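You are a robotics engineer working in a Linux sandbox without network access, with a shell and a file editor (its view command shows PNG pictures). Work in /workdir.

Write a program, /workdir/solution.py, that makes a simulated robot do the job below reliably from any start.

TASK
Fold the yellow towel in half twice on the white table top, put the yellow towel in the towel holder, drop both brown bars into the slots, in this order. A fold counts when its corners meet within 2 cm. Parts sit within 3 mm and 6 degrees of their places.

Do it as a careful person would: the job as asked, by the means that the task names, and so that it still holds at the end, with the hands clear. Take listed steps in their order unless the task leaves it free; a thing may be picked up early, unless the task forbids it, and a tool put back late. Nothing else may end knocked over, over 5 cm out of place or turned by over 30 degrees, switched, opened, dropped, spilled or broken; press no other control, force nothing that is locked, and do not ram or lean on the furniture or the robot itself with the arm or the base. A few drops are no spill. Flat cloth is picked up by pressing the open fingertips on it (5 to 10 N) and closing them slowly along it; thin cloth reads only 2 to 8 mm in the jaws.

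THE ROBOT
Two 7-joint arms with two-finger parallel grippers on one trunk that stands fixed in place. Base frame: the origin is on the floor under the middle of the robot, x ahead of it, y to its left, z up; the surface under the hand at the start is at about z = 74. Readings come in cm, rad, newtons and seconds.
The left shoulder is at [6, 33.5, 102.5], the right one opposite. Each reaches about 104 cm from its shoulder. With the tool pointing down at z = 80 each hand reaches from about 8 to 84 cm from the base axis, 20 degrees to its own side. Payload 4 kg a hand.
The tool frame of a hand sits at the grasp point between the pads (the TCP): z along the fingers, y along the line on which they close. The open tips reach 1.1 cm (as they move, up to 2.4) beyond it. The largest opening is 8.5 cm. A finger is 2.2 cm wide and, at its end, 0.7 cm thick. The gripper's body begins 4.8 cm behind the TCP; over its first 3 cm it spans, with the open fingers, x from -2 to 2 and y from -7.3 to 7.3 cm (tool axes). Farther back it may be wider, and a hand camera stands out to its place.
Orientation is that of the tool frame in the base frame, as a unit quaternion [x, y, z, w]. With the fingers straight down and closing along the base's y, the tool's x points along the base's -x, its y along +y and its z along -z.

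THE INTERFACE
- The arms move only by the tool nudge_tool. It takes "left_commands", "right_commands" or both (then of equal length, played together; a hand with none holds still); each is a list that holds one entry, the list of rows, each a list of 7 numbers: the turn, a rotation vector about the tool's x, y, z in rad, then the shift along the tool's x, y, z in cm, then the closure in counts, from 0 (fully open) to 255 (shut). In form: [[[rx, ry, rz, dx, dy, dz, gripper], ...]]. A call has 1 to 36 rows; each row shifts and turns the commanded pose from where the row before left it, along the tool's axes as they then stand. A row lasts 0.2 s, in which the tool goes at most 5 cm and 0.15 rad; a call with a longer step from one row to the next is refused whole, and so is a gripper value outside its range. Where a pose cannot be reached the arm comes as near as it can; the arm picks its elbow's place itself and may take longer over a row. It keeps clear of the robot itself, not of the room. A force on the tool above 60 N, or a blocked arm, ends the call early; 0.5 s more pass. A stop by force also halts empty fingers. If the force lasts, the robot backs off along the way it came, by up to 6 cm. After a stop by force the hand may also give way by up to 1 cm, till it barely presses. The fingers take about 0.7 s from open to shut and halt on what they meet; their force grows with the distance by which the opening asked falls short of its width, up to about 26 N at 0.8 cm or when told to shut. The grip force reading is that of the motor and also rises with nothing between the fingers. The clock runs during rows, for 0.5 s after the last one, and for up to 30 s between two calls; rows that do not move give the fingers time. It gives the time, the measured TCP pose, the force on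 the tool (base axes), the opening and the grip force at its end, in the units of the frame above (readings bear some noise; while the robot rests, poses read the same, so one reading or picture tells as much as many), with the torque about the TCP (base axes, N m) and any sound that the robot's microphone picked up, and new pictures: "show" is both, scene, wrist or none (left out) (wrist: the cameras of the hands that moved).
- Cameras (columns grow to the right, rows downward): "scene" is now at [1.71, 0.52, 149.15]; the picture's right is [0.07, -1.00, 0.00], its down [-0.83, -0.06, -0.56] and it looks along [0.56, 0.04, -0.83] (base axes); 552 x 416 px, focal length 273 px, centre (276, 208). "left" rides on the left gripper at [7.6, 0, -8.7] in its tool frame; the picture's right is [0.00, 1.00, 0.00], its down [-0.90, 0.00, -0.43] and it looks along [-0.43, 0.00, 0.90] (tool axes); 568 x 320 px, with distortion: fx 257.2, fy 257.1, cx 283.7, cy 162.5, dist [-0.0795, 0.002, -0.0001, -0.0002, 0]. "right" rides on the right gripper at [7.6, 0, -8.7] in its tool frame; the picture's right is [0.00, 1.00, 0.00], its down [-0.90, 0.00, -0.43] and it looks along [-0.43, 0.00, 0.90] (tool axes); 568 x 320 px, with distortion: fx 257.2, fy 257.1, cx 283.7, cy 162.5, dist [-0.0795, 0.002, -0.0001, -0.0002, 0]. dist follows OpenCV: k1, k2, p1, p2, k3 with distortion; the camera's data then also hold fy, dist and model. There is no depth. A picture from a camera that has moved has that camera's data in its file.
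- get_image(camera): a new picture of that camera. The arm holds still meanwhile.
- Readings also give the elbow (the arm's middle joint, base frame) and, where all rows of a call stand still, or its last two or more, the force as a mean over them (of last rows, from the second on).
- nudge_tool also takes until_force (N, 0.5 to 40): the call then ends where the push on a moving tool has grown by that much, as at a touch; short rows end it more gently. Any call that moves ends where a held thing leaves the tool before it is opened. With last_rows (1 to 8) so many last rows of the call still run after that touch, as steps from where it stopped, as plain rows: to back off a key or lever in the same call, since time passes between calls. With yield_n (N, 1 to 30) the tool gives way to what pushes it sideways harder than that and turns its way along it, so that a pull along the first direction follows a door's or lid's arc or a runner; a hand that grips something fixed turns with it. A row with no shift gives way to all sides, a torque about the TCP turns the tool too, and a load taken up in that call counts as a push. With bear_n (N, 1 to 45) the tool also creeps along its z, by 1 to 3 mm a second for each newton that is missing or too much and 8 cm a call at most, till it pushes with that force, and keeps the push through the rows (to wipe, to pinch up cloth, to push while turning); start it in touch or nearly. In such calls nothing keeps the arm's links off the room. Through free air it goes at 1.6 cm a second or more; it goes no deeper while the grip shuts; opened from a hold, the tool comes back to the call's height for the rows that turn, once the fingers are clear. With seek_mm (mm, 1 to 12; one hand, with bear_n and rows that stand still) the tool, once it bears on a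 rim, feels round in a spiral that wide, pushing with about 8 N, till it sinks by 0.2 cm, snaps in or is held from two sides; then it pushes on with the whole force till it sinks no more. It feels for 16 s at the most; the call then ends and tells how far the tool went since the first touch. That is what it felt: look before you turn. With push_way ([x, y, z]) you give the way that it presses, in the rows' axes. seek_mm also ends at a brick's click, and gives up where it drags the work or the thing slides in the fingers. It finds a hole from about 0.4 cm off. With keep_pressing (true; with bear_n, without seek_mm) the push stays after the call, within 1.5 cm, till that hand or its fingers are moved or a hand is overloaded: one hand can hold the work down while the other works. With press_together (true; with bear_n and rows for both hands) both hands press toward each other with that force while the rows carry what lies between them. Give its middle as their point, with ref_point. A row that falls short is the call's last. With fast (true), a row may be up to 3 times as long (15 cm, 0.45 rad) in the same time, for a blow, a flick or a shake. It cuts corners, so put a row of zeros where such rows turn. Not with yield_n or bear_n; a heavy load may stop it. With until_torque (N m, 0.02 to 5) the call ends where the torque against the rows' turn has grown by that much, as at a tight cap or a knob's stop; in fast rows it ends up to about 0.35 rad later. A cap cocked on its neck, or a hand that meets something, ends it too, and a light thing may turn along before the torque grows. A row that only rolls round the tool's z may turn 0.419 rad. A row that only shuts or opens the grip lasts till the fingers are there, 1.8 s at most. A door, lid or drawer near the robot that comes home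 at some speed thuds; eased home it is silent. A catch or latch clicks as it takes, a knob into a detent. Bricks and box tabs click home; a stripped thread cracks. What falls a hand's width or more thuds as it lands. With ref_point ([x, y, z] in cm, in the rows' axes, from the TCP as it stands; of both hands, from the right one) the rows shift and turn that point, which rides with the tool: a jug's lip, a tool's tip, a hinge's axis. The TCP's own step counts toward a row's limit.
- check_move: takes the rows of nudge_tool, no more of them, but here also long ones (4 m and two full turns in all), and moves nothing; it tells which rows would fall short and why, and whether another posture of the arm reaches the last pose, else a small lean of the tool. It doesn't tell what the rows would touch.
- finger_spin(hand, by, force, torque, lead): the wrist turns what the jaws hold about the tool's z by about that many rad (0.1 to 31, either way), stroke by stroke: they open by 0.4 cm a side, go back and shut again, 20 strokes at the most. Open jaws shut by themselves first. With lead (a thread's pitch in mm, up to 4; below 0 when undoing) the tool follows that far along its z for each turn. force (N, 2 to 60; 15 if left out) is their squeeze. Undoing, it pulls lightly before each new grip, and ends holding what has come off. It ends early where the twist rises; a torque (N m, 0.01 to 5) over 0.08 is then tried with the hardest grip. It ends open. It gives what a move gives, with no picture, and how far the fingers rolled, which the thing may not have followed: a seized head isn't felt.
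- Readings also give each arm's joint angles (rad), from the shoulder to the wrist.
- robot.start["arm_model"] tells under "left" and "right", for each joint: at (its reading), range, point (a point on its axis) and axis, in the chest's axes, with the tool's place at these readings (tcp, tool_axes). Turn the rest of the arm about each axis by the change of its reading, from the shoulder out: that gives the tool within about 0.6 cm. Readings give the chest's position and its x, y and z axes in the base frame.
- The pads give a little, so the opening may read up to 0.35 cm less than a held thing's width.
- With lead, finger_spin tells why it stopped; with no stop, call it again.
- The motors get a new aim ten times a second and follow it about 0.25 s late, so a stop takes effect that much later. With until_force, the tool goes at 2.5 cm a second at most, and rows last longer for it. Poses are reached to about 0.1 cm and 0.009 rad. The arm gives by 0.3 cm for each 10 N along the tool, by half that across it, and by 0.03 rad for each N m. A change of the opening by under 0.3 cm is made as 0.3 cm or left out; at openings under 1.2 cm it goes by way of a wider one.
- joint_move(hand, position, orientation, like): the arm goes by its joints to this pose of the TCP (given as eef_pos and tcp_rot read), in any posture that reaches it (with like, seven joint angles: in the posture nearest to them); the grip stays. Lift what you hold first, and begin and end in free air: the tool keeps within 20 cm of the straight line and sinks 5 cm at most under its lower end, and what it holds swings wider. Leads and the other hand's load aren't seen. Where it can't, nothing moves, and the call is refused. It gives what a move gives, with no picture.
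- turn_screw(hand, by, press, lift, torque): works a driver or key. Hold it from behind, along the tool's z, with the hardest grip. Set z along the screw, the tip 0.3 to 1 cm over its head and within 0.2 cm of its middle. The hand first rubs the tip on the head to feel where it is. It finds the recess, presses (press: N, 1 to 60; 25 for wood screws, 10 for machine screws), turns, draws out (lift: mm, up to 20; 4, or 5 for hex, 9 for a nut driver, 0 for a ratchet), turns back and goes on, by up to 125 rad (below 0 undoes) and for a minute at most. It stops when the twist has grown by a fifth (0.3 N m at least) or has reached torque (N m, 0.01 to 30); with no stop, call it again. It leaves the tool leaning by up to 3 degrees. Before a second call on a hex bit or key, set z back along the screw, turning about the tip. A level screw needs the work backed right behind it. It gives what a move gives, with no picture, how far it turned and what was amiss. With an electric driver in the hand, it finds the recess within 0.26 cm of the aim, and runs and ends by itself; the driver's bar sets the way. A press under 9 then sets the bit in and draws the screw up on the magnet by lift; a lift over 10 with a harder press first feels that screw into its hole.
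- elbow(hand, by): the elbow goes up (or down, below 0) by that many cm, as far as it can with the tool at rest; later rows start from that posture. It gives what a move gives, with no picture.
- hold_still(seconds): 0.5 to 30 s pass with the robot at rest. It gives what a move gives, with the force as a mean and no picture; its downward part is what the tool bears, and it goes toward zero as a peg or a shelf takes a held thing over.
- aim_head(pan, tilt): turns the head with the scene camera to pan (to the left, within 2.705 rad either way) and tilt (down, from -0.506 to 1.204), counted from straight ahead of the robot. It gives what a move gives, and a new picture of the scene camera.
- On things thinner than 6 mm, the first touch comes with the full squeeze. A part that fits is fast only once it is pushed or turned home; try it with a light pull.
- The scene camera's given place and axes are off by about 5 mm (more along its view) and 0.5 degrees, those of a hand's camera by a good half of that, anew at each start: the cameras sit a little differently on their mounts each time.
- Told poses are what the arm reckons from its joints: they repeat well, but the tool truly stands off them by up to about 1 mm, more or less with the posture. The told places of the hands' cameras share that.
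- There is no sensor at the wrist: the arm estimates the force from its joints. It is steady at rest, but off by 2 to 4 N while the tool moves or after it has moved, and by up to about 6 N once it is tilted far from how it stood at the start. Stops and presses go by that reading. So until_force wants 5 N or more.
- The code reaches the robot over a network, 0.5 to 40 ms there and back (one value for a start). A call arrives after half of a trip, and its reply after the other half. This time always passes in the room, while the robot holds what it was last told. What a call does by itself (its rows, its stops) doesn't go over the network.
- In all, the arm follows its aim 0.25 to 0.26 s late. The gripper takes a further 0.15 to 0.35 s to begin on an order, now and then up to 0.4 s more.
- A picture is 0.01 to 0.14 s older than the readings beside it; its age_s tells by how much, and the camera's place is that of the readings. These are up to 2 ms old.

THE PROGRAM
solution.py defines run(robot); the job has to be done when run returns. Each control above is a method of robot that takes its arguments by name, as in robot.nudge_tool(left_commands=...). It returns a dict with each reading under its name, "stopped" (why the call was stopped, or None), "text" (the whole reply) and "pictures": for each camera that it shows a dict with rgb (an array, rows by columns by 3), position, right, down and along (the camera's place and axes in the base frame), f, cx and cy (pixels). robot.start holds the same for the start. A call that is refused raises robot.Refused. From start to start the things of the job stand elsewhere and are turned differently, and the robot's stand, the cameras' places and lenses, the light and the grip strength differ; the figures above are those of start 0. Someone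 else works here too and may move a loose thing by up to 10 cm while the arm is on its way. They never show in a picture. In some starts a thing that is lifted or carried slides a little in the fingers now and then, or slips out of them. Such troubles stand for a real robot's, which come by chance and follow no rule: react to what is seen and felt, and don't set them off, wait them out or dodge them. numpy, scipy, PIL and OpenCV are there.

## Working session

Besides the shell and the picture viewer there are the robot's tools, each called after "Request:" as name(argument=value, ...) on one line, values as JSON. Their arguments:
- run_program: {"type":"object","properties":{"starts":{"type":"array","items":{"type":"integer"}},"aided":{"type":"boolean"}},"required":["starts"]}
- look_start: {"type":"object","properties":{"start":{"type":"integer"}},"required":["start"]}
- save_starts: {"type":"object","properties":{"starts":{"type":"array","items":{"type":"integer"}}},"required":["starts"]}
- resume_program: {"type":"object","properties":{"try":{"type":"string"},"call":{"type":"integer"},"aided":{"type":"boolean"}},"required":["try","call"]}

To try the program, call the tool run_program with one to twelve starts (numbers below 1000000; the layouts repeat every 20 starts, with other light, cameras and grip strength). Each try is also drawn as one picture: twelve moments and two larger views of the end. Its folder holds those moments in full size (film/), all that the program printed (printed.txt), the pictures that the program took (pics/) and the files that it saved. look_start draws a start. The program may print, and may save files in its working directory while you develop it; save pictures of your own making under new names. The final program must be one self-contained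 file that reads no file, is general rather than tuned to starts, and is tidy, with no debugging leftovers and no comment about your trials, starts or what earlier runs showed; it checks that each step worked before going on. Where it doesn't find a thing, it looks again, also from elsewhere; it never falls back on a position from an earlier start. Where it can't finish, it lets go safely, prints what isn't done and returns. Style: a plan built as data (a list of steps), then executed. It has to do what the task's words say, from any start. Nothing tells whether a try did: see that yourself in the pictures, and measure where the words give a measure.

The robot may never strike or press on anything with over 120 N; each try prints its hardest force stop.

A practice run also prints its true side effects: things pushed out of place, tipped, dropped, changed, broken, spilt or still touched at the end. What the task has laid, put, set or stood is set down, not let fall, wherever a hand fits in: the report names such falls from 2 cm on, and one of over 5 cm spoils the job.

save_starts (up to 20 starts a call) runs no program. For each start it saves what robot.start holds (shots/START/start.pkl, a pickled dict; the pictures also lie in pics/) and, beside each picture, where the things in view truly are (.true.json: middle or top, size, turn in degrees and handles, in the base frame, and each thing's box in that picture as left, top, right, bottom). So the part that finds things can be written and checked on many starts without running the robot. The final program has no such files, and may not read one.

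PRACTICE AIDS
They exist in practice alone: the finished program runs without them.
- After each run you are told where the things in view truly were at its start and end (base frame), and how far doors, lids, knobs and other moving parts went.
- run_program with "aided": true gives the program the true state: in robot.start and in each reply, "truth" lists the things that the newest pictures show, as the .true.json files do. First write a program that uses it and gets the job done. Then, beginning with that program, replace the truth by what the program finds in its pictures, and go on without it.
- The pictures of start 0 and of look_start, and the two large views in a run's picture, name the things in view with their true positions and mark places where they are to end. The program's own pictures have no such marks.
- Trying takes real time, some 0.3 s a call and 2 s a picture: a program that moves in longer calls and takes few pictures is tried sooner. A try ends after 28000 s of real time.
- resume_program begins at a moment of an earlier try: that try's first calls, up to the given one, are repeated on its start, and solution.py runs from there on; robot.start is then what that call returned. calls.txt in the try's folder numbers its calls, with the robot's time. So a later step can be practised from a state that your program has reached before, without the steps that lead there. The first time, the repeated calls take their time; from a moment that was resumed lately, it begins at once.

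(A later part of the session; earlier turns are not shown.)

Request:
run_program(starts=[20,21,22,23,24,25,26,27,28,29,30,31], aided=true)

```text
start 20: the program ran to its end; ended at 356 s after 223 calls; force stops 0; side effects: none; picture: runs/029_start20/film.png
truly, at the start (base frame, cm): yellow towel middle [60.0, -1.5, 74.1], its own corners [[74.6, 19.3, 74.1], [45.4, 19.3, 74.1], [45.4, -22.1, 74.1], [74.7, -22.4, 74.1]], 99% lying open; white table top top [73.5, -21.5, 74.0], turned 90.0 degrees; towel holder top [59.0, 35.5, 74.8], turned 90.0 degrees; holder bar middle [58.5, -27.9, 75.0], turned -179.0 degrees; holder bar middle [60.3, -37.7, 75.0], turned 179.0 degrees; towel holder middle [59.0, 35.5, 77.0], turned -90.0 degrees; teal mailer left inner wall middle [53.5, -43.8, 74.1], turned to 0.0 degrees (shut 90.0, open 0.0)
truly, at the end (base frame, cm): yellow towel middle [59.5, 38.0, 75.2], its own corners [[49.2, 44.4, 75.5], [49.6, 45.1, 74.9], [49.9, 45.3, 75.1], [51.5, 46.4, 77.3]], 27% lying open; towel holder top [59.0, 35.5, 74.8], turned 90.0 degrees; holder bar middle [65.0, 35.5, 79.0], turned 90.0 degrees; holder bar middle [53.0, 35.5, 79.0], turned 90.0 degrees; towel holder middle [59.0, 35.5, 77.0], turned -90.0 degrees
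truly, parts that move: teal mailer left inner wall turns from 90 (shut) to 0 (open) degrees: 0 at the start, 0 to 0 on the way, 0 at the end; teal mailer front wall turns from 90 (shut) to 0 (open) degrees: 0 at the start, 0 to 0 on the way, 0 at the end; teal mailer left front ear turns from 90 (shut) to 0 (open) degrees: -0 at the start, -0 to -0 on the way, -0 at the end; teal mailer right front ear turns from 90 (shut) to 0 (open) degrees: -0 at the start, -0 to -0 on the way, -0 at the end; teal mailer left outer wall turns from 90 (shut) to 0 (open) degrees: -0 at the start, -0 to -0 on the way, -0 at the end; teal mailer left wall top turns from 90 (shut) to 0 (open) degrees: 0 at the start, 0 to 0 on the way, 0 at the end; teal mailer right outer wall turns from 90 (shut) to 0 (open) degrees: -0 at the start, -0 to -0 on the way, -0 at the end; teal mailer right wall top turns from 90 (shut) to 0 (open) degrees: 0 at the start, 0 to 0 on the way, 0 at the end
Done.

start 21: the program ran to its end; ended at 367 s after 224 calls; force stops 0; side effects: none; picture: runs/029_start21/film.png
truly, at the start (base frame, cm): yellow towel middle [43.3, -4.2, 74.1], its own corners [[56.6, 17.5, 74.1], [27.4, 15.6, 74.1], [30.0, -25.7, 74.1], [59.2, -24.1, 74.1]], 100% lying open; white table top top [53.5, -26.5, 74.0], turned 90.0 degrees; towel holder top [39.0, 30.5, 74.8], turned 90.0 degrees; holder bar middle [51.8, -33.0, 75.0], turned 176.0 degrees; holder bar middle [38.9, -39.4, 75.0], turned 176.0 degrees; towel holder middle [39.0, 30.5, 77.0], turned -90.0 degrees; teal mailer left inner wall middle [33.5, -48.8, 74.1], turned to 0.0 degrees (shut 90.0, open 0.0); teal mailer left lid wing middle [49.6, -56.6, 74.1], turned to 0.0 degrees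 (shut 90.0, open 0.0); teal mailer left back ear middle [41.4, -55.4, 74.1], turned to 0.0 degrees (shut 90.0, open 0.0); teal mailer left wall top middle [33.5, -51.8, 74.1], turned to 0.0 degrees (shut 90.0, open 0.0); teal mailer left outer wall middle [33.5, -54.7, 74.1], turned to -0.0 degrees (shut 90.0, open 0.0); teal mailer left front ear middle [25.6, -55.4, 74.1], turned to -0.0 degrees (shut 90.0, open 0.0); teal mailer lid middle [49.4, -66.0, 74.1], turned to -0.0 degrees (shut 90.0, open 0.0); teal mailer tuck flap middle [57.0, -66.0, 74.1], turned to -0.0 degrees (shut 90.0, open 0.0); teal mailer back wall middle [41.6, -66.0, 74.1], turned to -0.0 degrees (shut 90.0, open 0.0)
truly, at the end (base frame, cm): yellow towel middle [38.3, 32.4, 75.3], its own corners [[27.9, 38.2, 75.4], [27.2, 37.4, 74.9], [27.2, 37.7, 75.0], [28.0, 38.1, 75.2]], 25% lying open; towel holder top [39.0, 30.5, 74.8], turned 90.0 degrees; holder bar middle [45.0, 30.4, 79.0], turned 90.0 degrees; holder bar middle [33.0, 30.5, 79.0], turned 90.0 degrees; teal mailer right front ear middle [25.6, -76.6, 74.1], turned to -0.0 degrees (shut 90.0, open 0.0); teal mailer front wall middle [25.5, -66.0, 74.1], turned to 0.0 degrees (shut 90.0, open 0.0); teal mailer right outer wall middle [33.5, -77.3, 74.1], turned to -0.0 degrees (shut 90.0, open 0.0); teal mailer right wall top middle [33.5, -80.2, 74.1], turned to 0.0 degrees (shut 90.0, open 0.0); teal mailer right inner wall middle [33.5, -83.2, 74.1], turned to 0.0 degrees (shut 90.0, open 0.0); teal mailer middle [33.5, -66.0, 74.1], turned -90.0 degrees; towel holder middle [39.0, 30.5, 77.0], turned -90.0 degrees; sesame brittle packet middle [38.5, -93.2, 75.3], turned -2.0 degrees; teal mailer right back ear middle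 [41.4, -76.6, 74.1], turned to 0.0 degrees (shut 90.0, open 0.0); teal mailer back wall middle [41.6, -66.0, 74.1], turned to -0.0 degrees (shut 90.0, open 0.0)
truly, parts that move: teal mailer left inner wall turns from 90 (shut) to 0 (open) degrees: 0 at the start, 0 to 0 on the way, 0 at the end; teal mailer left lid wing turns from 90 (shut) to 0 (open) degrees: 0 at the start, 0 to 0 on the way, 0 at the end; teal mailer left back ear turns from 90 (shut) to 0 (open) degrees: 0 at the start, 0 to 0 on the way, 0 at the end; teal mailer left wall top turns from 90 (shut) to 0 (open) degrees: 0 at the start, 0 to 0 on the way, 0 at the end; teal mailer left outer wall turns from 90 (shut) to 0 (open) degrees: -0 at the start, -0 to -0 on the way, -0 at the end; teal mailer left front ear turns from 90 (shut) to 0 (open) degrees: -0 at the start, -0 to -0 on the way, -0 at the end; teal mailer lid turns from 90 (shut) to 0 (open) degrees: -0 at the start, -0 to -0 on the way, -0 at the end; teal mailer tuck flap turns from 90 (shut) to 0 (open) degrees: -0 at the start, -0 to -0 on the way, -0 at the end
Done.

start 22: the program ran to its end; ended at 792 s after 569 calls; force stops 0; side effects: none; picture: runs/029_start22/film.png
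truly, at the start (base frame, cm): yellow towel middle [40.0, -1.5, 74.1], its own corners [[54.6, 19.3, 74.1], [25.4, 19.3, 74.1], [25.4, -22.1, 74.1], [54.7, -22.4, 74.1]], 99% lying open; white table top top [53.5, -21.5, 74.0], turned 90.0 degrees; towel holder top [39.0, 35.5, 74.8], turned 90.0 degrees; holder bar middle [54.0, -26.9, 75.0], turned -176.0 degrees; holder bar middle [37.5, -38.5, 75.0], turned 171.0 degrees; towel holder middle [39.0, 35.5, 77.0], turned -90.0 degrees; teal mailer left inner wall middle [33.5, -43.8, 74.1], turned to 0.0 degrees (shut 90.0, open 0.0); teal mailer left back ear middle [41.4, -50.4, 74.1], turned to 0.0 degrees (shut 90.0, open 0.0); teal mailer left wall top middle [33.5, -46.8, 74.1], turned to 0.0 degrees (shut 90.0, open 0.0); teal mailer left lid wing middle [49.6, -51.6, 74.1], turned to 0.0 degrees (shut 90.0, open 0.0); teal mailer left outer wall middle [33.5, -49.7, 74.1], turned to -0.0 degrees (shut 90.0, open 0.0)
truly, at the end (base frame, cm): yellow towel middle [38.4, 38.0, 75.4], its own corners [[27.7, 43.6, 75.5], [27.8, 43.1, 74.9], [28.0, 43.3, 75.0], [27.9, 43.4, 75.2]], 24% lying open; towel holder top [38.9, 35.5, 74.8], turned 90.0 degrees; holder bar middle [44.9, 35.6, 79.0], turned 90.0 degrees; holder bar middle [32.9, 35.4, 79.0], turned 90.0 degrees; teal mailer right front ear middle [25.6, -71.6, 74.1], turned to -0.0 degrees (shut 90.0, open 0.0); teal mailer front wall middle [25.5, -61.0, 74.1], turned to 0.0 degrees (shut 90.0, open 0.0); teal mailer right inner wall middle [33.5, -78.2, 74.1], turned to 0.0 degrees (shut 90.0, open 0.0); teal mailer right wall top middle [33.5, -75.2, 74.1], turned to 0.0 degrees (shut 90.0, open 0.0); teal mailer right outer wall middle [33.5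, -72.2, 74.1], turned to -0.0 degrees (shut 90.0, open 0.0); teal mailer middle [33.5, -61.0, 74.1], turned -90.0 degrees; towel holder middle [38.9, 35.5, 77.0], turned -90.0 degrees; sesame brittle packet middle [38.5, -88.2, 75.3], turned -2.0 degrees
truly, parts that move: teal mailer left inner wall turns from 90 (shut) to 0 (open) degrees: 0 at the start, 0 to 0 on the way, 0 at the end; teal mailer left back ear turns from 90 (shut) to 0 (open) degrees: 0 at the start, 0 to 0 on the way, 0 at the end; teal mailer left wall top turns from 90 (shut) to 0 (open) degrees: 0 at the start, 0 to 0 on the way, 0 at the end; teal mailer left lid wing turns from 90 (shut) to 0 (open) degrees: 0 at the start, 0 to 0 on the way, 0 at the end; teal mailer left outer wall turns from 90 (shut) to 0 (open) degrees: -0 at the start, -0 to -0 on the way, -0 at the end; teal mailer back wall turns from 90 (shut) to 0 (open) degrees: -0 at the start, -0 to -0 on the way, -0 at the end; teal mailer front wall turns from 90 (shut) to 0 (open) degrees: 0 at the start, 0 to 0 on the way, 0 at the end; teal mailer left front ear turns from 90 (shut) to 0 (open) degrees: -0 at the start, -0 to -0 on the way, -0 at the end
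set one bar into its slots: the holder is not where it was seen
set one bar into its slots: the bar is not in the fingers
set one bar into its slots: the holder is not where it was seen
set one bar into its slots: the holder is not where it was seen
set the other bar into its slots: a hand fell short of its pose
set the other bar into its slots: a hand fell short of its pose
set the other bar into its slots: it found no way there; nothing moved
set the other bar into its slots: stopped in row 23 (right hand): the held thing left the tool; the commanded pose is now the measured one
set the other bar into its slots: the holder is not where it was seen
Done.

start 23: the program ran to its end; ended at 481 s after 331 calls; force stops 0; side effects: none; picture: runs/029_start23/film.png
truly, at the start (base frame, cm): yellow towel middle [60.8, 4.1, 74.1], its own corners [[71.4, 27.3, 74.1], [42.6, 21.9, 74.1], [50.2, -18.8, 74.1], [79.0, -13.7, 74.1]], 100% lying open; white table top top [68.5, -16.5, 74.0], turned 90.0 degrees; towel holder top [54.0, 40.5, 74.8], turned 90.0 degrees; holder bar middle [55.6, -23.9, 75.0], turned 179.0 degrees; holder bar middle [51.8, -32.0, 75.0], turned 176.0 degrees; towel holder middle [54.0, 40.5, 77.0], turned -90.0 degrees; teal mailer left inner wall middle [48.5, -38.8, 74.1], turned to 0.0 degrees (shut 90.0, open 0.0); teal mailer left wall top middle [48.5, -41.7, 74.1], turned to 0.0 degrees (shut 90.0, open 0.0); teal mailer left outer wall middle [48.5, -44.7, 74.1], turned to -0.0 degrees (shut 90.0, open 0.0); teal mailer left back ear middle [56.4, -45.4, 74.1], turned to 0.0 degrees (shut 90.0, open 0.0); teal mailer left front ear middle [40.6, -45.4, 74.1], turned to -0.0 degrees (shut 90.0, open 0.0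); teal mailer left lid wing middle [64.6, -46.6, 74.1], turned to 0.0 degrees (shut 90.0, open 0.0)
truly, at the end (base frame, cm): yellow towel middle [54.2, 42.9, 75.2], its own corners [[43.8, 49.4, 75.3], [44.0, 50.1, 74.9], [44.2, 50.2, 75.1], [46.2, 50.6, 75.4]], 27% lying open; towel holder top [54.0, 40.5, 74.8], turned 90.0 degrees; holder bar middle [59.9, 40.5, 79.0], turned 90.0 degrees; holder bar middle [48.0, 40.5, 79.0], turned 90.0 degrees; towel holder middle [54.0, 40.5, 77.0], turned -90.0 degrees
truly, parts that move: teal mailer left inner wall turns from 90 (shut) to 0 (open) degrees: 0 at the start, 0 to 0 on the way, 0 at the end; teal mailer left wall top turns from 90 (shut) to 0 (open) degrees: 0 at the start, 0 to 0 on the way, 0 at the end; teal mailer left outer wall turns from 90 (shut) to 0 (open) degrees: -0 at the start, -0 to -0 on the way, -0 at the end; teal mailer left back ear turns from 90 (shut) to 0 (open) degrees: 0 at the start, 0 to 0 on the way, 0 at the end; teal mailer left front ear turns from 90 (shut) to 0 (open) degrees: -0 at the start, -0 to -0 on the way, -0 at the end; teal mailer left lid wing turns from 90 (shut) to 0 (open) degrees: 0 at the start, 0 to 0 on the way, 0 at the end; teal mailer front wall turns from 90 (shut) to 0 (open) degrees: 0 at the start, 0 to 0 on the way, 0 at the end; teal mailer right front ear turns from 90 (shut) to 0 (open) degrees: -0 at the start, -0 to -0 on the way, -0 at the end
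set one bar into its slots: stopped in row 7 (right hand): the held thing left the tool; the commanded pose is now the measured one
set one bar into its slots: the holder is not where it was seen
set one bar into its slots: stopped in row 4 (left hand): the held thing left the tool; the commanded pose is now the measured one
Done.

start 24: the program ran to its end; ended at 160 s after 91 calls; force stops 0; side effects: none; picture: runs/029_start24/film.png
truly, at the start (base frame, cm): yellow towel middle [45.0, -6.5, 74.1], its own corners [[59.6, 14.3, 74.1], [30.4, 14.3, 74.1], [30.4, -27.1, 74.1], [59.7, -27.4, 74.1]], 99% lying open; white table top top [58.5, -26.5, 74.0], turned 90.0 degrees; towel holder top [44.0, 30.5, 74.8], turned 90.0 degrees; holder bar middle [41.3, -28.9, 75.0], turned 180.0 degrees; holder bar middle [40.6, -39.2, 75.0], turned 151.0 degrees; towel holder middle [44.0, 30.5, 77.0], turned -90.0 degrees; teal mailer left inner wall middle [38.5, -48.8, 74.1], turned to 0.0 degrees (shut 90.0, open 0.0); teal mailer left wall top middle [38.5, -51.7, 74.1], turned to 0.0 degrees (shut 90.0, open 0.0); teal mailer left back ear middle [46.4, -55.4, 74.1], turned to 0.0 degrees (shut 90.0, open 0.0); teal mailer left outer wall middle [38.5, -54.7, 74.1], turned to -0.0 degrees (shut 90.0, open 0.0)
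truly, at the end (base frame, cm): yellow towel middle [53.8, 4.9, 74.9], its own corners [[39.3, 9.9, 74.3], [39.7, 9.8, 74.1], [49.2, 6.1, 74.1], [60.7, 11.2, 74.1]], 32% lying open; white table top top [58.5, -26.5, 74.0], turned 90.0 degrees; towel holder top [44.0, 30.5, 74.8], turned 90.0 degrees; holder bar middle [41.3, -28.9, 75.0], turned 180.0 degrees; holder bar middle [40.6, -39.2, 75.0], turned 151.0 degrees; teal mailer right front ear middle [30.6, -76.6, 74.1], turned to -0.0 degrees (shut 90.0, open 0.0); teal mailer front wall middle [30.5, -66.0, 74.1], turned to 0.0 degrees (shut 90.0, open 0.0); towel holder middle [44.0, 30.5, 77.0], turned -90.0 degrees; teal mailer right outer wall middle [38.5, -77.2, 74.1], turned to -0.0 degrees (shut 90.0, open 0.0); teal mailer right wall top middle [38.5, -80.2, 74.1], turned to 0.0 degrees (shut 90.0, open 0.0); teal mailer right inner wall middle [38.5, -83.2, 74.1], turned to 0.0 degrees (shut 90.0, open 0.0); teal mailer middle [38.5, -66.0, 74.1], turned -90.0 degrees
truly, parts that move: teal mailer left inner wall turns from 90 (shut) to 0 (open) degrees: 0 at the start, 0 to 0 on the way, 0 at the end; teal mailer left wall top turns from 90 (shut) to 0 (open) degrees: 0 at the start, 0 to 0 on the way, 0 at the end; teal mailer left back ear turns from 90 (shut) to 0 (open) degrees: 0 at the start, 0 to 0 on the way, 0 at the end; teal mailer left outer wall turns from 90 (shut) to 0 (open) degrees: -0 at the start, -0 to -0 on the way, -0 at the end; teal mailer left front ear turns from 90 (shut) to 0 (open) degrees: -0 at the start, -0 to -0 on the way, -0 at the end; teal mailer front wall turns from 90 (shut) to 0 (open) degrees: 0 at the start, 0 to 0 on the way, 0 at the end; teal mailer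 back wall turns from 90 (shut) to 0 (open) degrees: -0 at the start, -0 to -0 on the way, -0 at the end; teal mailer left lid wing turns from 90 (shut) to 0 (open) degrees: 0 at the start, 0 to 0 on the way, 0 at the end
fold the towel in half again: the towel does not lie folded once
fold the towel in half again: the towel does not lie folded once
Not done: fold the towel in half again; put the towel in the holder; set one bar into its slots; set the other bar into its slots

start 25: the program ran to its end; ended at 636 s after 420 calls; force stops 0; side effects: none; picture: runs/029_start25/film.png
truly, at the start (base frame, cm): yellow towel middle [50.0, 3.5, 74.1], its own corners [[64.6, 24.3, 74.1], [35.4, 24.3, 74.1], [35.4, -17.1, 74.1], [64.7, -17.4, 74.1]], 99% lying open; white table top top [63.5, -16.5, 74.0], turned 90.0 degrees; towel holder top [49.0, 40.5, 74.8], turned 90.0 degrees; holder bar middle [42.3, -20.3, 75.0], turned -175.0 degrees; holder bar middle [54.1, -27.3, 75.0], turned -167.0 degrees; towel holder middle [49.0, 40.5, 77.0], turned -90.0 degrees; teal mailer left inner wall middle [43.5, -38.8, 74.1], turned to 0.0 degrees (shut 90.0, open 0.0); teal mailer left wall top middle [43.5, -41.7, 74.1], turned to 0.0 degrees (shut 90.0, open 0.0); teal mailer left back ear middle [51.4, -45.4, 74.1], turned to 0.0 degrees (shut 90.0, open 0.0); teal mailer left outer wall middle [43.5, -44.7, 74.1], turned to -0.0 degrees (shut 90.0, open 0.0); teal mailer left lid wing middle [59.6, -46.6, 74.1], turned to 0.0 degrees (shut 90.0, open 0.0); teal mailer left front ear middle [35.6, -45.4, 74.1], turned to -0.0 degrees (shut 90.0, open 0.0)
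truly, at the end (base frame, cm): yellow towel middle [49.3, 42.0, 75.4], its own corners [[39.2, 48.8, 75.4], [39.4, 47.8, 74.9], [40.1, 49.7, 74.9], [39.8, 49.7, 75.2]], 25% lying open; towel holder top [49.2, 40.4, 74.8], turned 90.0 degrees; holder bar middle [55.3, 40.4, 79.0], turned 90.0 degrees; holder bar middle [43.2, 40.4, 79.0], turned -90.0 degrees; teal mailer right front ear middle [35.6, -66.6, 74.1], turned to -0.0 degrees (shut 90.0, open 0.0); towel holder middle [49.2, 40.4, 77.0], turned -90.0 degrees; teal mailer right inner wall middle [43.5, -73.1, 74.1], turned to 0.0 degrees (shut 90.0, open 0.0)
truly, parts that move: teal mailer left inner wall turns from 90 (shut) to 0 (open) degrees: 0 at the start, 0 to 0 on the way, 0 at the end; teal mailer left wall top turns from 90 (shut) to 0 (open) degrees: 0 at the start, 0 to 0 on the way, 0 at the end; teal mailer left back ear turns from 90 (shut) to 0 (open) degrees: 0 at the start, 0 to 0 on the way, 0 at the end; teal mailer left outer wall turns from 90 (shut) to 0 (open) degrees: -0 at the start, -0 to -0 on the way, -0 at the end; teal mailer left lid wing turns from 90 (shut) to 0 (open) degrees: 0 at the start, 0 to 0 on the way, 0 at the end; teal mailer left front ear turns from 90 (shut) to 0 (open) degrees: -0 at the start, -0 to -0 on the way, -0 at the end; teal mailer front wall turns from 90 (shut) to 0 (open) degrees: 0 at the start, 0 to 0 on the way, 0 at the end; teal mailer right front ear turns from 90 (shut) to 0 (open) degrees: -0 at the start, -0 to -0 on the way, -0 at the end
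set one bar into its slots: the fingers met something
set one bar into its slots: stopped in row 5 (left hand): the held thing left the tool; the commanded pose is now the measured one
set the other bar into its slots: stopped in row 7 (right hand): the held thing left the tool; the commanded pose is now the measured one
set the other bar into its slots: stopped in row 6 (left hand): the held thing left the tool; the commanded pose is now the measured one
set the other bar into its slots: the holder is not where it was seen
Done.

start 26: the program ran to its end; ended at 378 s after 241 calls; force stops 0; side effects: none; picture: runs/029_start26/film.png
truly, at the start (base frame, cm): yellow towel middle [50.0, -1.5, 74.1], its own corners [[64.7, 19.3, 74.1], [35.4, 19.3, 74.1], [35.3, -22.1, 74.1], [64.6, -22.4, 74.1]], 99% lying open; white table top top [63.5, -21.5, 74.0], turned 90.0 degrees; towel holder top [49.0, 35.5, 74.8], turned 90.0 degrees; holder bar middle [43.8, -25.8, 75.0], turned 174.0 degrees; holder bar middle [51.7, -37.4, 75.0], turned 157.0 degrees; towel holder middle [49.0, 35.5, 77.0], turned -90.0 degrees; teal mailer left inner wall middle [43.5, -43.8, 74.1], turned to 0.0 degrees (shut 90.0, open 0.0); teal mailer left wall top middle [43.5, -46.8, 74.1], turned to 0.0 degrees (shut 90.0, open 0.0); teal mailer left outer wall middle [43.5, -49.7, 74.1], turned to -0.0 degrees (shut 90.0, open 0.0); teal mailer left back ear middle [51.4, -50.4, 74.1], turned to 0.0 degrees (shut 90.0, open 0.0); teal mailer left front ear middle [35.6, -50.4, 74.1], turned to -0.0 degrees (shut 90.0, open 0.0); teal mailer left lid wing middle [59.6, -51.6, 74.1], turned to 0.0 degrees (shut 90.0, open 0.0)
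truly, at the end (base frame, cm): yellow towel middle [49.2, 37.1, 75.2], its own corners [[39.4, 44.2, 75.4], [39.3, 44.0, 74.9], [39.3, 44.4, 75.1], [39.9, 43.9, 75.2]], 26% lying open; towel holder top [49.0, 35.5, 74.8], turned 90.0 degrees; holder bar middle [55.0, 35.4, 79.0], turned 90.0 degrees; holder bar middle [42.9, 35.6, 79.0], turned 90.0 degrees; teal mailer right front ear middle [35.6, -71.6, 74.1], turned to -0.0 degrees (shut 90.0, open 0.0); teal mailer front wall middle [35.5, -61.0, 74.1], turned to 0.0 degrees (shut 90.0, open 0.0); towel holder middle [49.0, 35.5, 77.0], turned -90.0 degrees; teal mailer right inner wall middle [43.5, -78.2, 74.1], turned to 0.0 degrees (shut 90.0, open 0.0); teal mailer right wall top middle [43.5, -75.2, 74.1], turned to 0.0 degrees (shut 90.0, open 0.0)
truly, parts that move: teal mailer left inner wall turns from 90 (shut) to 0 (open) degrees: 0 at the start, 0 to 0 on the way, 0 at the end; teal mailer left wall top turns from 90 (shut) to 0 (open) degrees: 0 at the start, 0 to 0 on the way, 0 at the end; teal mailer left outer wall turns from 90 (shut) to 0 (open) degrees: -0 at the start, -0 to -0 on the way, -0 at the end; teal mailer left back ear turns from 90 (shut) to 0 (open) degrees: 0 at the start, 0 to 0 on the way, 0 at the end; teal mailer left front ear turns from 90 (shut) to 0 (open) degrees: -0 at the start, -0 to -0 on the way, -0 at the end; teal mailer left lid wing turns from 90 (shut) to 0 (open) degrees: 0 at the start, 0 to 0 on the way, 0 at the end; teal mailer front wall turns from 90 (shut) to 0 (open) degrees: 0 at the start, 0 to 0 on the way, 0 at the end; teal mailer right front ear turns from 90 (shut) to 0 (open) degrees: -0 at the start, -0 to -0 on the way, -0 at the end
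set one bar into its slots: the fingers met something
Done.

start 27: the program ran to its end; ended at 547 s after 372 calls; force stops 0; side effects: none; picture: runs/029_start27/film.png
truly, at the start (base frame, cm): yellow towel middle [53.7, -10.5, 74.1], its own corners [[68.9, 9.9, 74.1], [39.7, 10.7, 74.1], [38.4, -30.7, 74.1], [67.7, -31.8, 74.1]], 100% lying open; white table top top [68.5, -31.5, 74.0], turned 90.0 degrees; towel holder top [54.0, 25.5, 74.8], turned 90.0 degrees; holder bar middle [57.7, -40.4, 75.0], turned -177.0 degrees; holder bar middle [55.8, -47.4, 75.0], turned -11.0 degrees; towel holder middle [54.0, 25.5, 77.0], turned -90.0 degrees; teal mailer left inner wall middle [48.5, -53.8, 74.1], turned to 0.0 degrees (shut 90.0, open 0.0); teal mailer left wall top middle [48.5, -56.7, 74.1], turned to 0.0 degrees (shut 90.0, open 0.0); teal mailer left outer wall middle [48.5, -59.7, 74.1], turned to -0.0 degrees (shut 90.0, open 0.0); teal mailer left back ear middle [56.4, -60.4, 74.1], turned to 0.0 degrees (shut 90.0, open 0.0); teal mailer left front ear middle [40.6, -60.4, 74.1], turned to -0.0 degrees (shut 90.0, open 0.0); teal mailer left lid wing middle [64.6, -61.6, 74.1], turned to 0.0 degrees (shut 90.0, open 0.0)
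truly, at the end (base frame, cm): yellow towel middle [54.7, 27.7, 75.3], its own corners [[45.2, 34.6, 75.4], [45.3, 35.3, 74.9], [43.8, 34.2, 74.9], [45.5, 34.4, 75.3]], 26% lying open; towel holder top [54.0, 25.5, 74.8], turned 90.0 degrees; holder bar middle [59.9, 25.6, 79.0], turned 90.0 degrees; holder bar middle [47.9, 25.3, 79.0], turned -90.0 degrees; towel holder middle [54.0, 25.5, 77.0], turned -90.0 degrees; teal mailer right front ear middle [40.6, -81.6, 74.1], turned to -0.0 degrees (shut 90.0, open 0.0); teal mailer front wall middle [40.5, -71.0, 74.1], turned to 0.0 degrees (shut 90.0, open 0.0)
truly, parts that move: teal mailer left inner wall turns from 90 (shut) to 0 (open) degrees: 0 at the start, 0 to 0 on the way, 0 at the end; teal mailer left wall top turns from 90 (shut) to 0 (open) degrees: 0 at the start, 0 to 0 on the way, 0 at the end; teal mailer left outer wall turns from 90 (shut) to 0 (open) degrees: -0 at the start, -0 to -0 on the way, -0 at the end; teal mailer left back ear turns from 90 (shut) to 0 (open) degrees: 0 at the start, 0 to 0 on the way, 0 at the end; teal mailer left front ear turns from 90 (shut) to 0 (open) degrees: -0 at the start, -0 to -0 on the way, -0 at the end; teal mailer left lid wing turns from 90 (shut) to 0 (open) degrees: 0 at the start, 0 to 0 on the way, 0 at the end; teal mailer front wall turns from 90 (shut) to 0 (open) degrees: 0 at the start, 0 to 0 on the way, 0 at the end; teal mailer right front ear turns from 90 (shut) to 0 (open) degrees: -0 at the start, -0 to -0 on the way, -0 at the end
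set one bar into its slots: the bar is not in the fingers
set one bar into its slots: stopped in row 6 (right hand): the held thing left the tool; the commanded pose is now the measured one
set the other bar into its slots: stopped in row 6 (right hand): the held thing left the tool; the commanded pose is now the measured one
set the other bar into its slots: stopped in row 7 (right hand): the held thing left the tool; the commanded pose is now the measured one
Done.

start 28: the program ran to its end; ended at 597 s after 389 calls; force stops 0; side effects: none; picture: runs/029_start28/film.png
truly, at the start (base frame, cm): yellow towel middle [45.0, -6.5, 74.1], its own corners [[59.6, 14.3, 74.1], [30.4, 14.3, 74.1], [30.4, -27.1, 74.1], [59.7, -27.4, 74.1]], 99% lying open; white table top top [58.5, -26.5, 74.0], turned 90.0 degrees; towel holder top [44.0, 30.5, 74.8], turned 90.0 degrees; holder bar middle [45.9, -32.8, 75.0], turned 1.0 degrees; holder bar middle [51.3, -44.0, 75.0], turned 168.0 degrees; towel holder middle [44.0, 30.5, 77.0], turned -90.0 degrees; teal mailer left inner wall middle [38.5, -48.8, 74.1], turned to 0.0 degrees (shut 90.0, open 0.0); teal mailer left wall top middle [38.5, -51.7, 74.1], turned to 0.0 degrees (shut 90.0, open 0.0); teal mailer left back ear middle [46.4, -55.4, 74.1], turned to 0.0 degrees (shut 90.0, open 0.0)
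truly, at the end (base frame, cm): yellow towel middle [43.6, 32.6, 75.6], its own corners [[33.4, 38.7, 75.3], [33.0, 38.1, 74.9], [33.2, 38.2, 75.1], [33.9, 38.6, 75.2]], 23% lying open; towel holder top [44.0, 30.5, 74.8], turned 90.0 degrees; holder bar middle [50.0, 30.5, 79.0], turned -90.0 degrees; holder bar middle [38.0, 30.5, 79.0], turned 90.0 degrees; teal mailer right front ear middle [30.6, -76.6, 74.1], turned to -0.0 degrees (shut 90.0, open 0.0); teal mailer front wall middle [30.5, -66.0, 74.1], turned to 0.0 degrees (shut 90.0, open 0.0); towel holder middle [44.0, 30.5, 77.0], turned -90.0 degrees; teal mailer right outer wall middle [38.5, -77.2, 74.1], turned to -0.0 degrees (shut 90.0, open 0.0); teal mailer right wall top middle [38.5, -80.2, 74.1], turned to 0.0 degrees (shut 90.0, open 0.0); teal mailer right inner wall middle [38.5, -83.2, 74.1], turned to 0.0 degrees (shut 90.0, open 0.0); teal mailer middle [38.5, -66.0, 74.1], turned -90.0 degrees
truly, parts that move: teal mailer left inner wall turns from 90 (shut) to 0 (open) degrees: 0 at the start, 0 to 0 on the way, 0 at the end; teal mailer left wall top turns from 90 (shut) to 0 (open) degrees: 0 at the start, 0 to 0 on the way, 0 at the end; teal mailer left back ear turns from 90 (shut) to 0 (open) degrees: 0 at the start, 0 to 0 on the way, 0 at the end; teal mailer left outer wall turns from 90 (shut) to 0 (open) degrees: -0 at the start, -0 to -0 on the way, -0 at the end; teal mailer left front ear turns from 90 (shut) to 0 (open) degrees: -0 at the start, -0 to -0 on the way, -0 at the end; teal mailer front wall turns from 90 (shut) to 0 (open) degrees: 0 at the start, 0 to 0 on the way, 0 at the end; teal mailer back wall turns from 90 (shut) to 0 (open) degrees: -0 at the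 start, -0 to -0 on the way, -0 at the end; teal mailer left lid wing turns from 90 (shut) to 0 (open) degrees: 0 at the start, 0 to 0 on the way, 0 at the end
set one bar into its slots: the fingers met something
set one bar into its slots: stopped in row 10 (left hand): the held thing left the tool; the commanded pose is now the measured one
set one bar into its slots: stopped in row 5 (left hand): the held thing left the tool; the commanded pose is now the measured one
set one bar into its slots: stopped in row 7 (left hand): the held thing left the tool; the commanded pose is now the measured one
set one bar into its slots: stopped in row 3 (left hand): the held thing left the tool; the commanded pose is now the measured one
Done.

start 29: the program ran to its end; ended at 883 s after 651 calls; force stops 0; side effects: none; picture: runs/029_start29/film.png
truly, at the start (base frame, cm): yellow towel middle [43.0, -4.9, 74.1], its own corners [[57.6, 16.0, 74.1], [28.3, 15.8, 74.1], [28.4, -25.6, 74.1], [57.7, -25.7, 74.1]], 99% lying open; white table top top [58.5, -26.5, 74.0], turned 90.0 degrees; towel holder top [44.0, 30.5, 74.8], turned 90.0 degrees; holder bar middle [38.5, -34.3, 75.0], turned -172.0 degrees; holder bar middle [43.5, -41.4, 75.0], turned -4.0 degrees; towel holder middle [44.0, 30.5, 77.0], turned -90.0 degrees
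truly, at the end (base frame, cm): yellow towel middle [43.9, 32.4, 75.4], its own corners [[33.3, 38.9, 76.6], [33.8, 36.6, 74.9], [34.1, 38.2, 75.0], [34.8, 39.6, 76.6]], 26% lying open; towel holder top [44.1, 30.5, 74.8], turned 90.0 degrees; holder bar middle [50.1, 30.5, 79.0], turned -90.0 degrees; holder bar middle [38.1, 30.6, 79.0], turned -90.0 degrees; teal mailer right front ear middle [30.6, -76.6, 74.1], turned to -0.0 degrees (shut 90.0, open 0.0); teal mailer front wall middle [30.5, -66.0, 74.1], turned to 0.0 degrees (shut 90.0, open 0.0); towel holder middle [44.1, 30.5, 77.0], turned -90.0 degrees; teal mailer right outer wall middle [38.5, -77.2, 74.1], turned to -0.0 degrees (shut 90.0, open 0.0); teal mailer right wall top middle [38.5, -80.2, 74.1], turned to 0.0 degrees (shut 90.0, open 0.0); teal mailer right inner wall middle [38.5, -83.2, 74.1], turned to 0.0 degrees (shut 90.0, open 0.0); teal mailer middle [38.5, -66.0, 74.1], turned -90.0 degrees
truly, parts that move: teal mailer left outer wall turns from 90 (shut) to 0 (open) degrees: -0 at the start, -0 to -0 on the way, -0 at the end; teal mailer left front ear turns from 90 (shut) to 0 (open) degrees: -0 at the start, -0 to -0 on the way, -0 at the end; teal mailer left wall top turns from 90 (shut) to 0 (open) degrees: 0 at the start, 0 to 0 on the way, 0 at the end; teal mailer left inner wall turns from 90 (shut) to 0 (open) degrees: 0 at the start, 0 to 0 on the way, 0 at the end; teal mailer front wall turns from 90 (shut) to 0 (open) degrees: 0 at the start, 0 to 0 on the way, 0 at the end; teal mailer left back ear turns from 90 (shut) to 0 (open) degrees: 0 at the start, 0 to 0 on the way, 0 at the end; teal mailer back wall turns from 90 (shut) to 0 (open) degrees: -0 at the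 start, -0 to -0 on the way, -0 at the end; teal mailer left lid wing turns from 90 (shut) to 0 (open) degrees: 0 at the start, 0 to 0 on the way, 0 at the end
set one bar into its slots: the bar is not in the fingers
set one bar into its slots: stopped in row 1 (left hand): the held thing left the tool; the commanded pose is now the measured one
set one bar into its slots: stopped in row 4 (left hand): the held thing left the tool; the commanded pose is now the measured one
set the other bar into its slots: stopped in row 6 (left hand): the held thing left the tool; the commanded pose is now the measured one
set the other bar into its slots: stopped in row 16 (left hand): the held thing left the tool; the commanded pose is now the measured one
set the other bar into its slots: stopped in row 3 (left hand): the held thing left the tool; the commanded pose is now the measured one
set the other bar into its slots: stopped in row 7 (left hand): the held thing left the tool; the commanded pose is now the measured one
Done.

start 30: the program ran to its end; ended at 169 s after 91 calls; force stops 0; side effects: none; picture: runs/029_start30/film.png
truly, at the start (base frame, cm): yellow towel middle [49.3, -10.2, 74.1], its own corners [[62.6, 11.5, 74.1], [33.4, 9.6, 74.1], [36.0, -31.7, 74.1], [65.3, -30.1, 74.1]], 100% lying open; white table top top [63.5, -31.5, 74.0], turned 90.0 degrees; towel holder top [49.0, 25.5, 74.8], turned 90.0 degrees; holder bar middle [46.4, -37.8, 75.0], turned -172.0 degrees; holder bar middle [46.1, -45.6, 75.0], turned -175.0 degrees; towel holder middle [49.0, 25.5, 77.0], turned -90.0 degrees; teal mailer left inner wall middle [43.5, -53.8, 74.1], turned to 0.0 degrees (shut 90.0, open 0.0); teal mailer left wall top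 middle [43.5, -56.8, 74.1], turned to 0.0 degrees (shut 90.0, open 0.0); teal mailer left outer wall middle [43.5, -59.7, 74.1], turned to -0.0 degrees (shut 90.0, open 0.0); teal mailer left front ear middle [35.6, -60.4, 74.1], turned to -0.0 degrees (shut 90.0, open 0.0); teal mailer left back ear middle [51.4, -60.4, 74.1], turned to 0.0 degrees (shut 90.0, open 0.0)
truly, at the end (base frame, cm): yellow towel middle [53.1, -0.2, 74.9], its own corners [[39.1, 4.3, 76.5], [40.2, 3.0, 74.1], [46.8, 2.4, 74.1], [54.6, 5.0, 74.1]], 33% lying open; white table top top [63.5, -31.5, 74.0], turned 90.0 degrees; towel holder top [49.0, 25.5, 74.8], turned 90.0 degrees; holder bar middle [46.4, -37.8, 75.0], turned -172.0 degrees; holder bar middle [46.1, -45.6, 75.0], turned -175.0 degrees; teal mailer right front ear middle [35.6, -81.6, 74.1], turned to -0.0 degrees (shut 90.0, open 0.0); teal mailer front wall middle [35.5, -71.0, 74.1], turned to 0.0 degrees (shut 90.0, open 0.0); towel holder middle [49.0, 25.5, 77.0], turned -90.0 degrees; teal mailer right outer wall middle [43.5, -82.3, 74.1], turned to -0.0 degrees (shut 90.0, open 0.0)
truly, parts that move: teal mailer left inner wall turns from 90 (shut) to 0 (open) degrees: 0 at the start, 0 to 0 on the way, 0 at the end; teal mailer left wall top turns from 90 (shut) to 0 (open) degrees: 0 at the start, 0 to 0 on the way, 0 at the end; teal mailer left outer wall turns from 90 (shut) to 0 (open) degrees: -0 at the start, -0 to -0 on the way, -0 at the end; teal mailer left front ear turns from 90 (shut) to 0 (open) degrees: -0 at the start, -0 to -0 on the way, -0 at the end; teal mailer left back ear turns from 90 (shut) to 0 (open) degrees: 0 at the start, 0 to 0 on the way, 0 at the end; teal mailer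 front wall turns from 90 (shut) to 0 (open) degrees: 0 at the start, 0 to 0 on the way, 0 at the end; teal mailer back wall turns from 90 (shut) to 0 (open) degrees: -0 at the start, -0 to -0 on the way, -0 at the end; teal mailer right front ear turns from 90 (shut) to 0 (open) degrees: -0 at the start, -0 to -0 on the way, -0 at the end
fold the towel in half again: the towel does not lie folded once
fold the towel in half again: the towel does not lie folded once
Not done: fold the towel in half again; put the towel in the holder; set one bar into its slots; set the other bar into its slots

start 31: the program ran to its end; ended at 573 s after 378 calls; force stops 0; side effects: none; picture: runs/029_start31/film.png
truly, at the start (base frame, cm): yellow towel middle [55.0, -1.5, 74.1], its own corners [[69.6, 19.3, 74.1], [40.4, 19.3, 74.1], [40.4, -22.1, 74.1], [69.7, -22.4, 74.1]], 99% lying open; white table top top [68.5, -21.5, 74.0], turned 90.0 degrees; towel holder top [54.0, 35.5, 74.8], turned 90.0 degrees; holder bar middle [62.4, -27.2, 75.0], turned -172.0 degrees; holder bar middle [55.7, -37.3, 75.0], turned -10.0 degrees; towel holder middle [54.0, 35.5, 77.0], turned -90.0 degrees; teal mailer left inner wall middle [48.5, -43.8, 74.1], turned to 0.0 degrees (shut 90.0, open 0.0); teal mailer left wall top middle [48.5, -46.7, 74.1], turned to 0.0 degrees (shut 90.0, open 0.0); teal mailer left outer wall middle [48.5, -49.7, 74.1], turned to -0.0 degrees (shut 90.0, open 0.0); teal mailer left back ear middle [56.4, -50.4, 74.1], turned to 0.0 degrees (shut 90.0, open 0.0); teal mailer left front ear middle [40.6, -50.4, 74.1], turned to -0.0 degrees (shut 90.0, open 0.0); teal mailer left lid wing middle [64.6, -51.6, 74.1], turned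 to 0.0 degrees (shut 90.0, open 0.0)
truly, at the end (base frame, cm): yellow towel middle [54.1, 36.9, 75.3], its own corners [[44.1, 43.9, 75.6], [43.8, 43.6, 74.9], [44.1, 43.6, 75.1], [44.2, 43.8, 75.3]], 25% lying open; towel holder top [54.0, 35.5, 74.8], turned 90.0 degrees; holder bar middle [59.9, 35.5, 79.0], turned 90.0 degrees; holder bar middle [47.9, 35.6, 79.0], turned -90.0 degrees; teal mailer right front ear middle [40.6, -71.6, 74.1], turned to -0.0 degrees (shut 90.0, open 0.0); towel holder middle [54.0, 35.5, 77.0], turned -90.0 degrees
truly, parts that move: teal mailer left inner wall turns from 90 (shut) to 0 (open) degrees: 0 at the start, 0 to 0 on the way, 0 at the end; teal mailer left wall top turns from 90 (shut) to 0 (open) degrees: 0 at the start, 0 to 0 on the way, 0 at the end; teal mailer left outer wall turns from 90 (shut) to 0 (open) degrees: -0 at the start, -0 to -0 on the way, -0 at the end; teal mailer left back ear turns from 90 (shut) to 0 (open) degrees: 0 at the start, 0 to 0 on the way, 0 at the end; teal mailer left front ear turns from 90 (shut) to 0 (open) degrees: -0 at the start, -0 to -0 on the way, -0 at the end; teal mailer left lid wing turns from 90 (shut) to 0 (open) degrees: 0 at the start, 0 to 0 on the way, 0 at the end; teal mailer front wall turns from 90 (shut) to 0 (open) degrees: 0 at the start, 0 to 0 on the way, 0 at the end; teal mailer right outer wall turns from 90 (shut) to 0 (open) degrees: -0 at the start, -0 to -0 on the way, -0 at the end
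set one bar into its slots: the holder is not where it was seen
set one bar into its slots: the fingers met something
set one bar into its slots: the holder is not where it was seen
Done.
```

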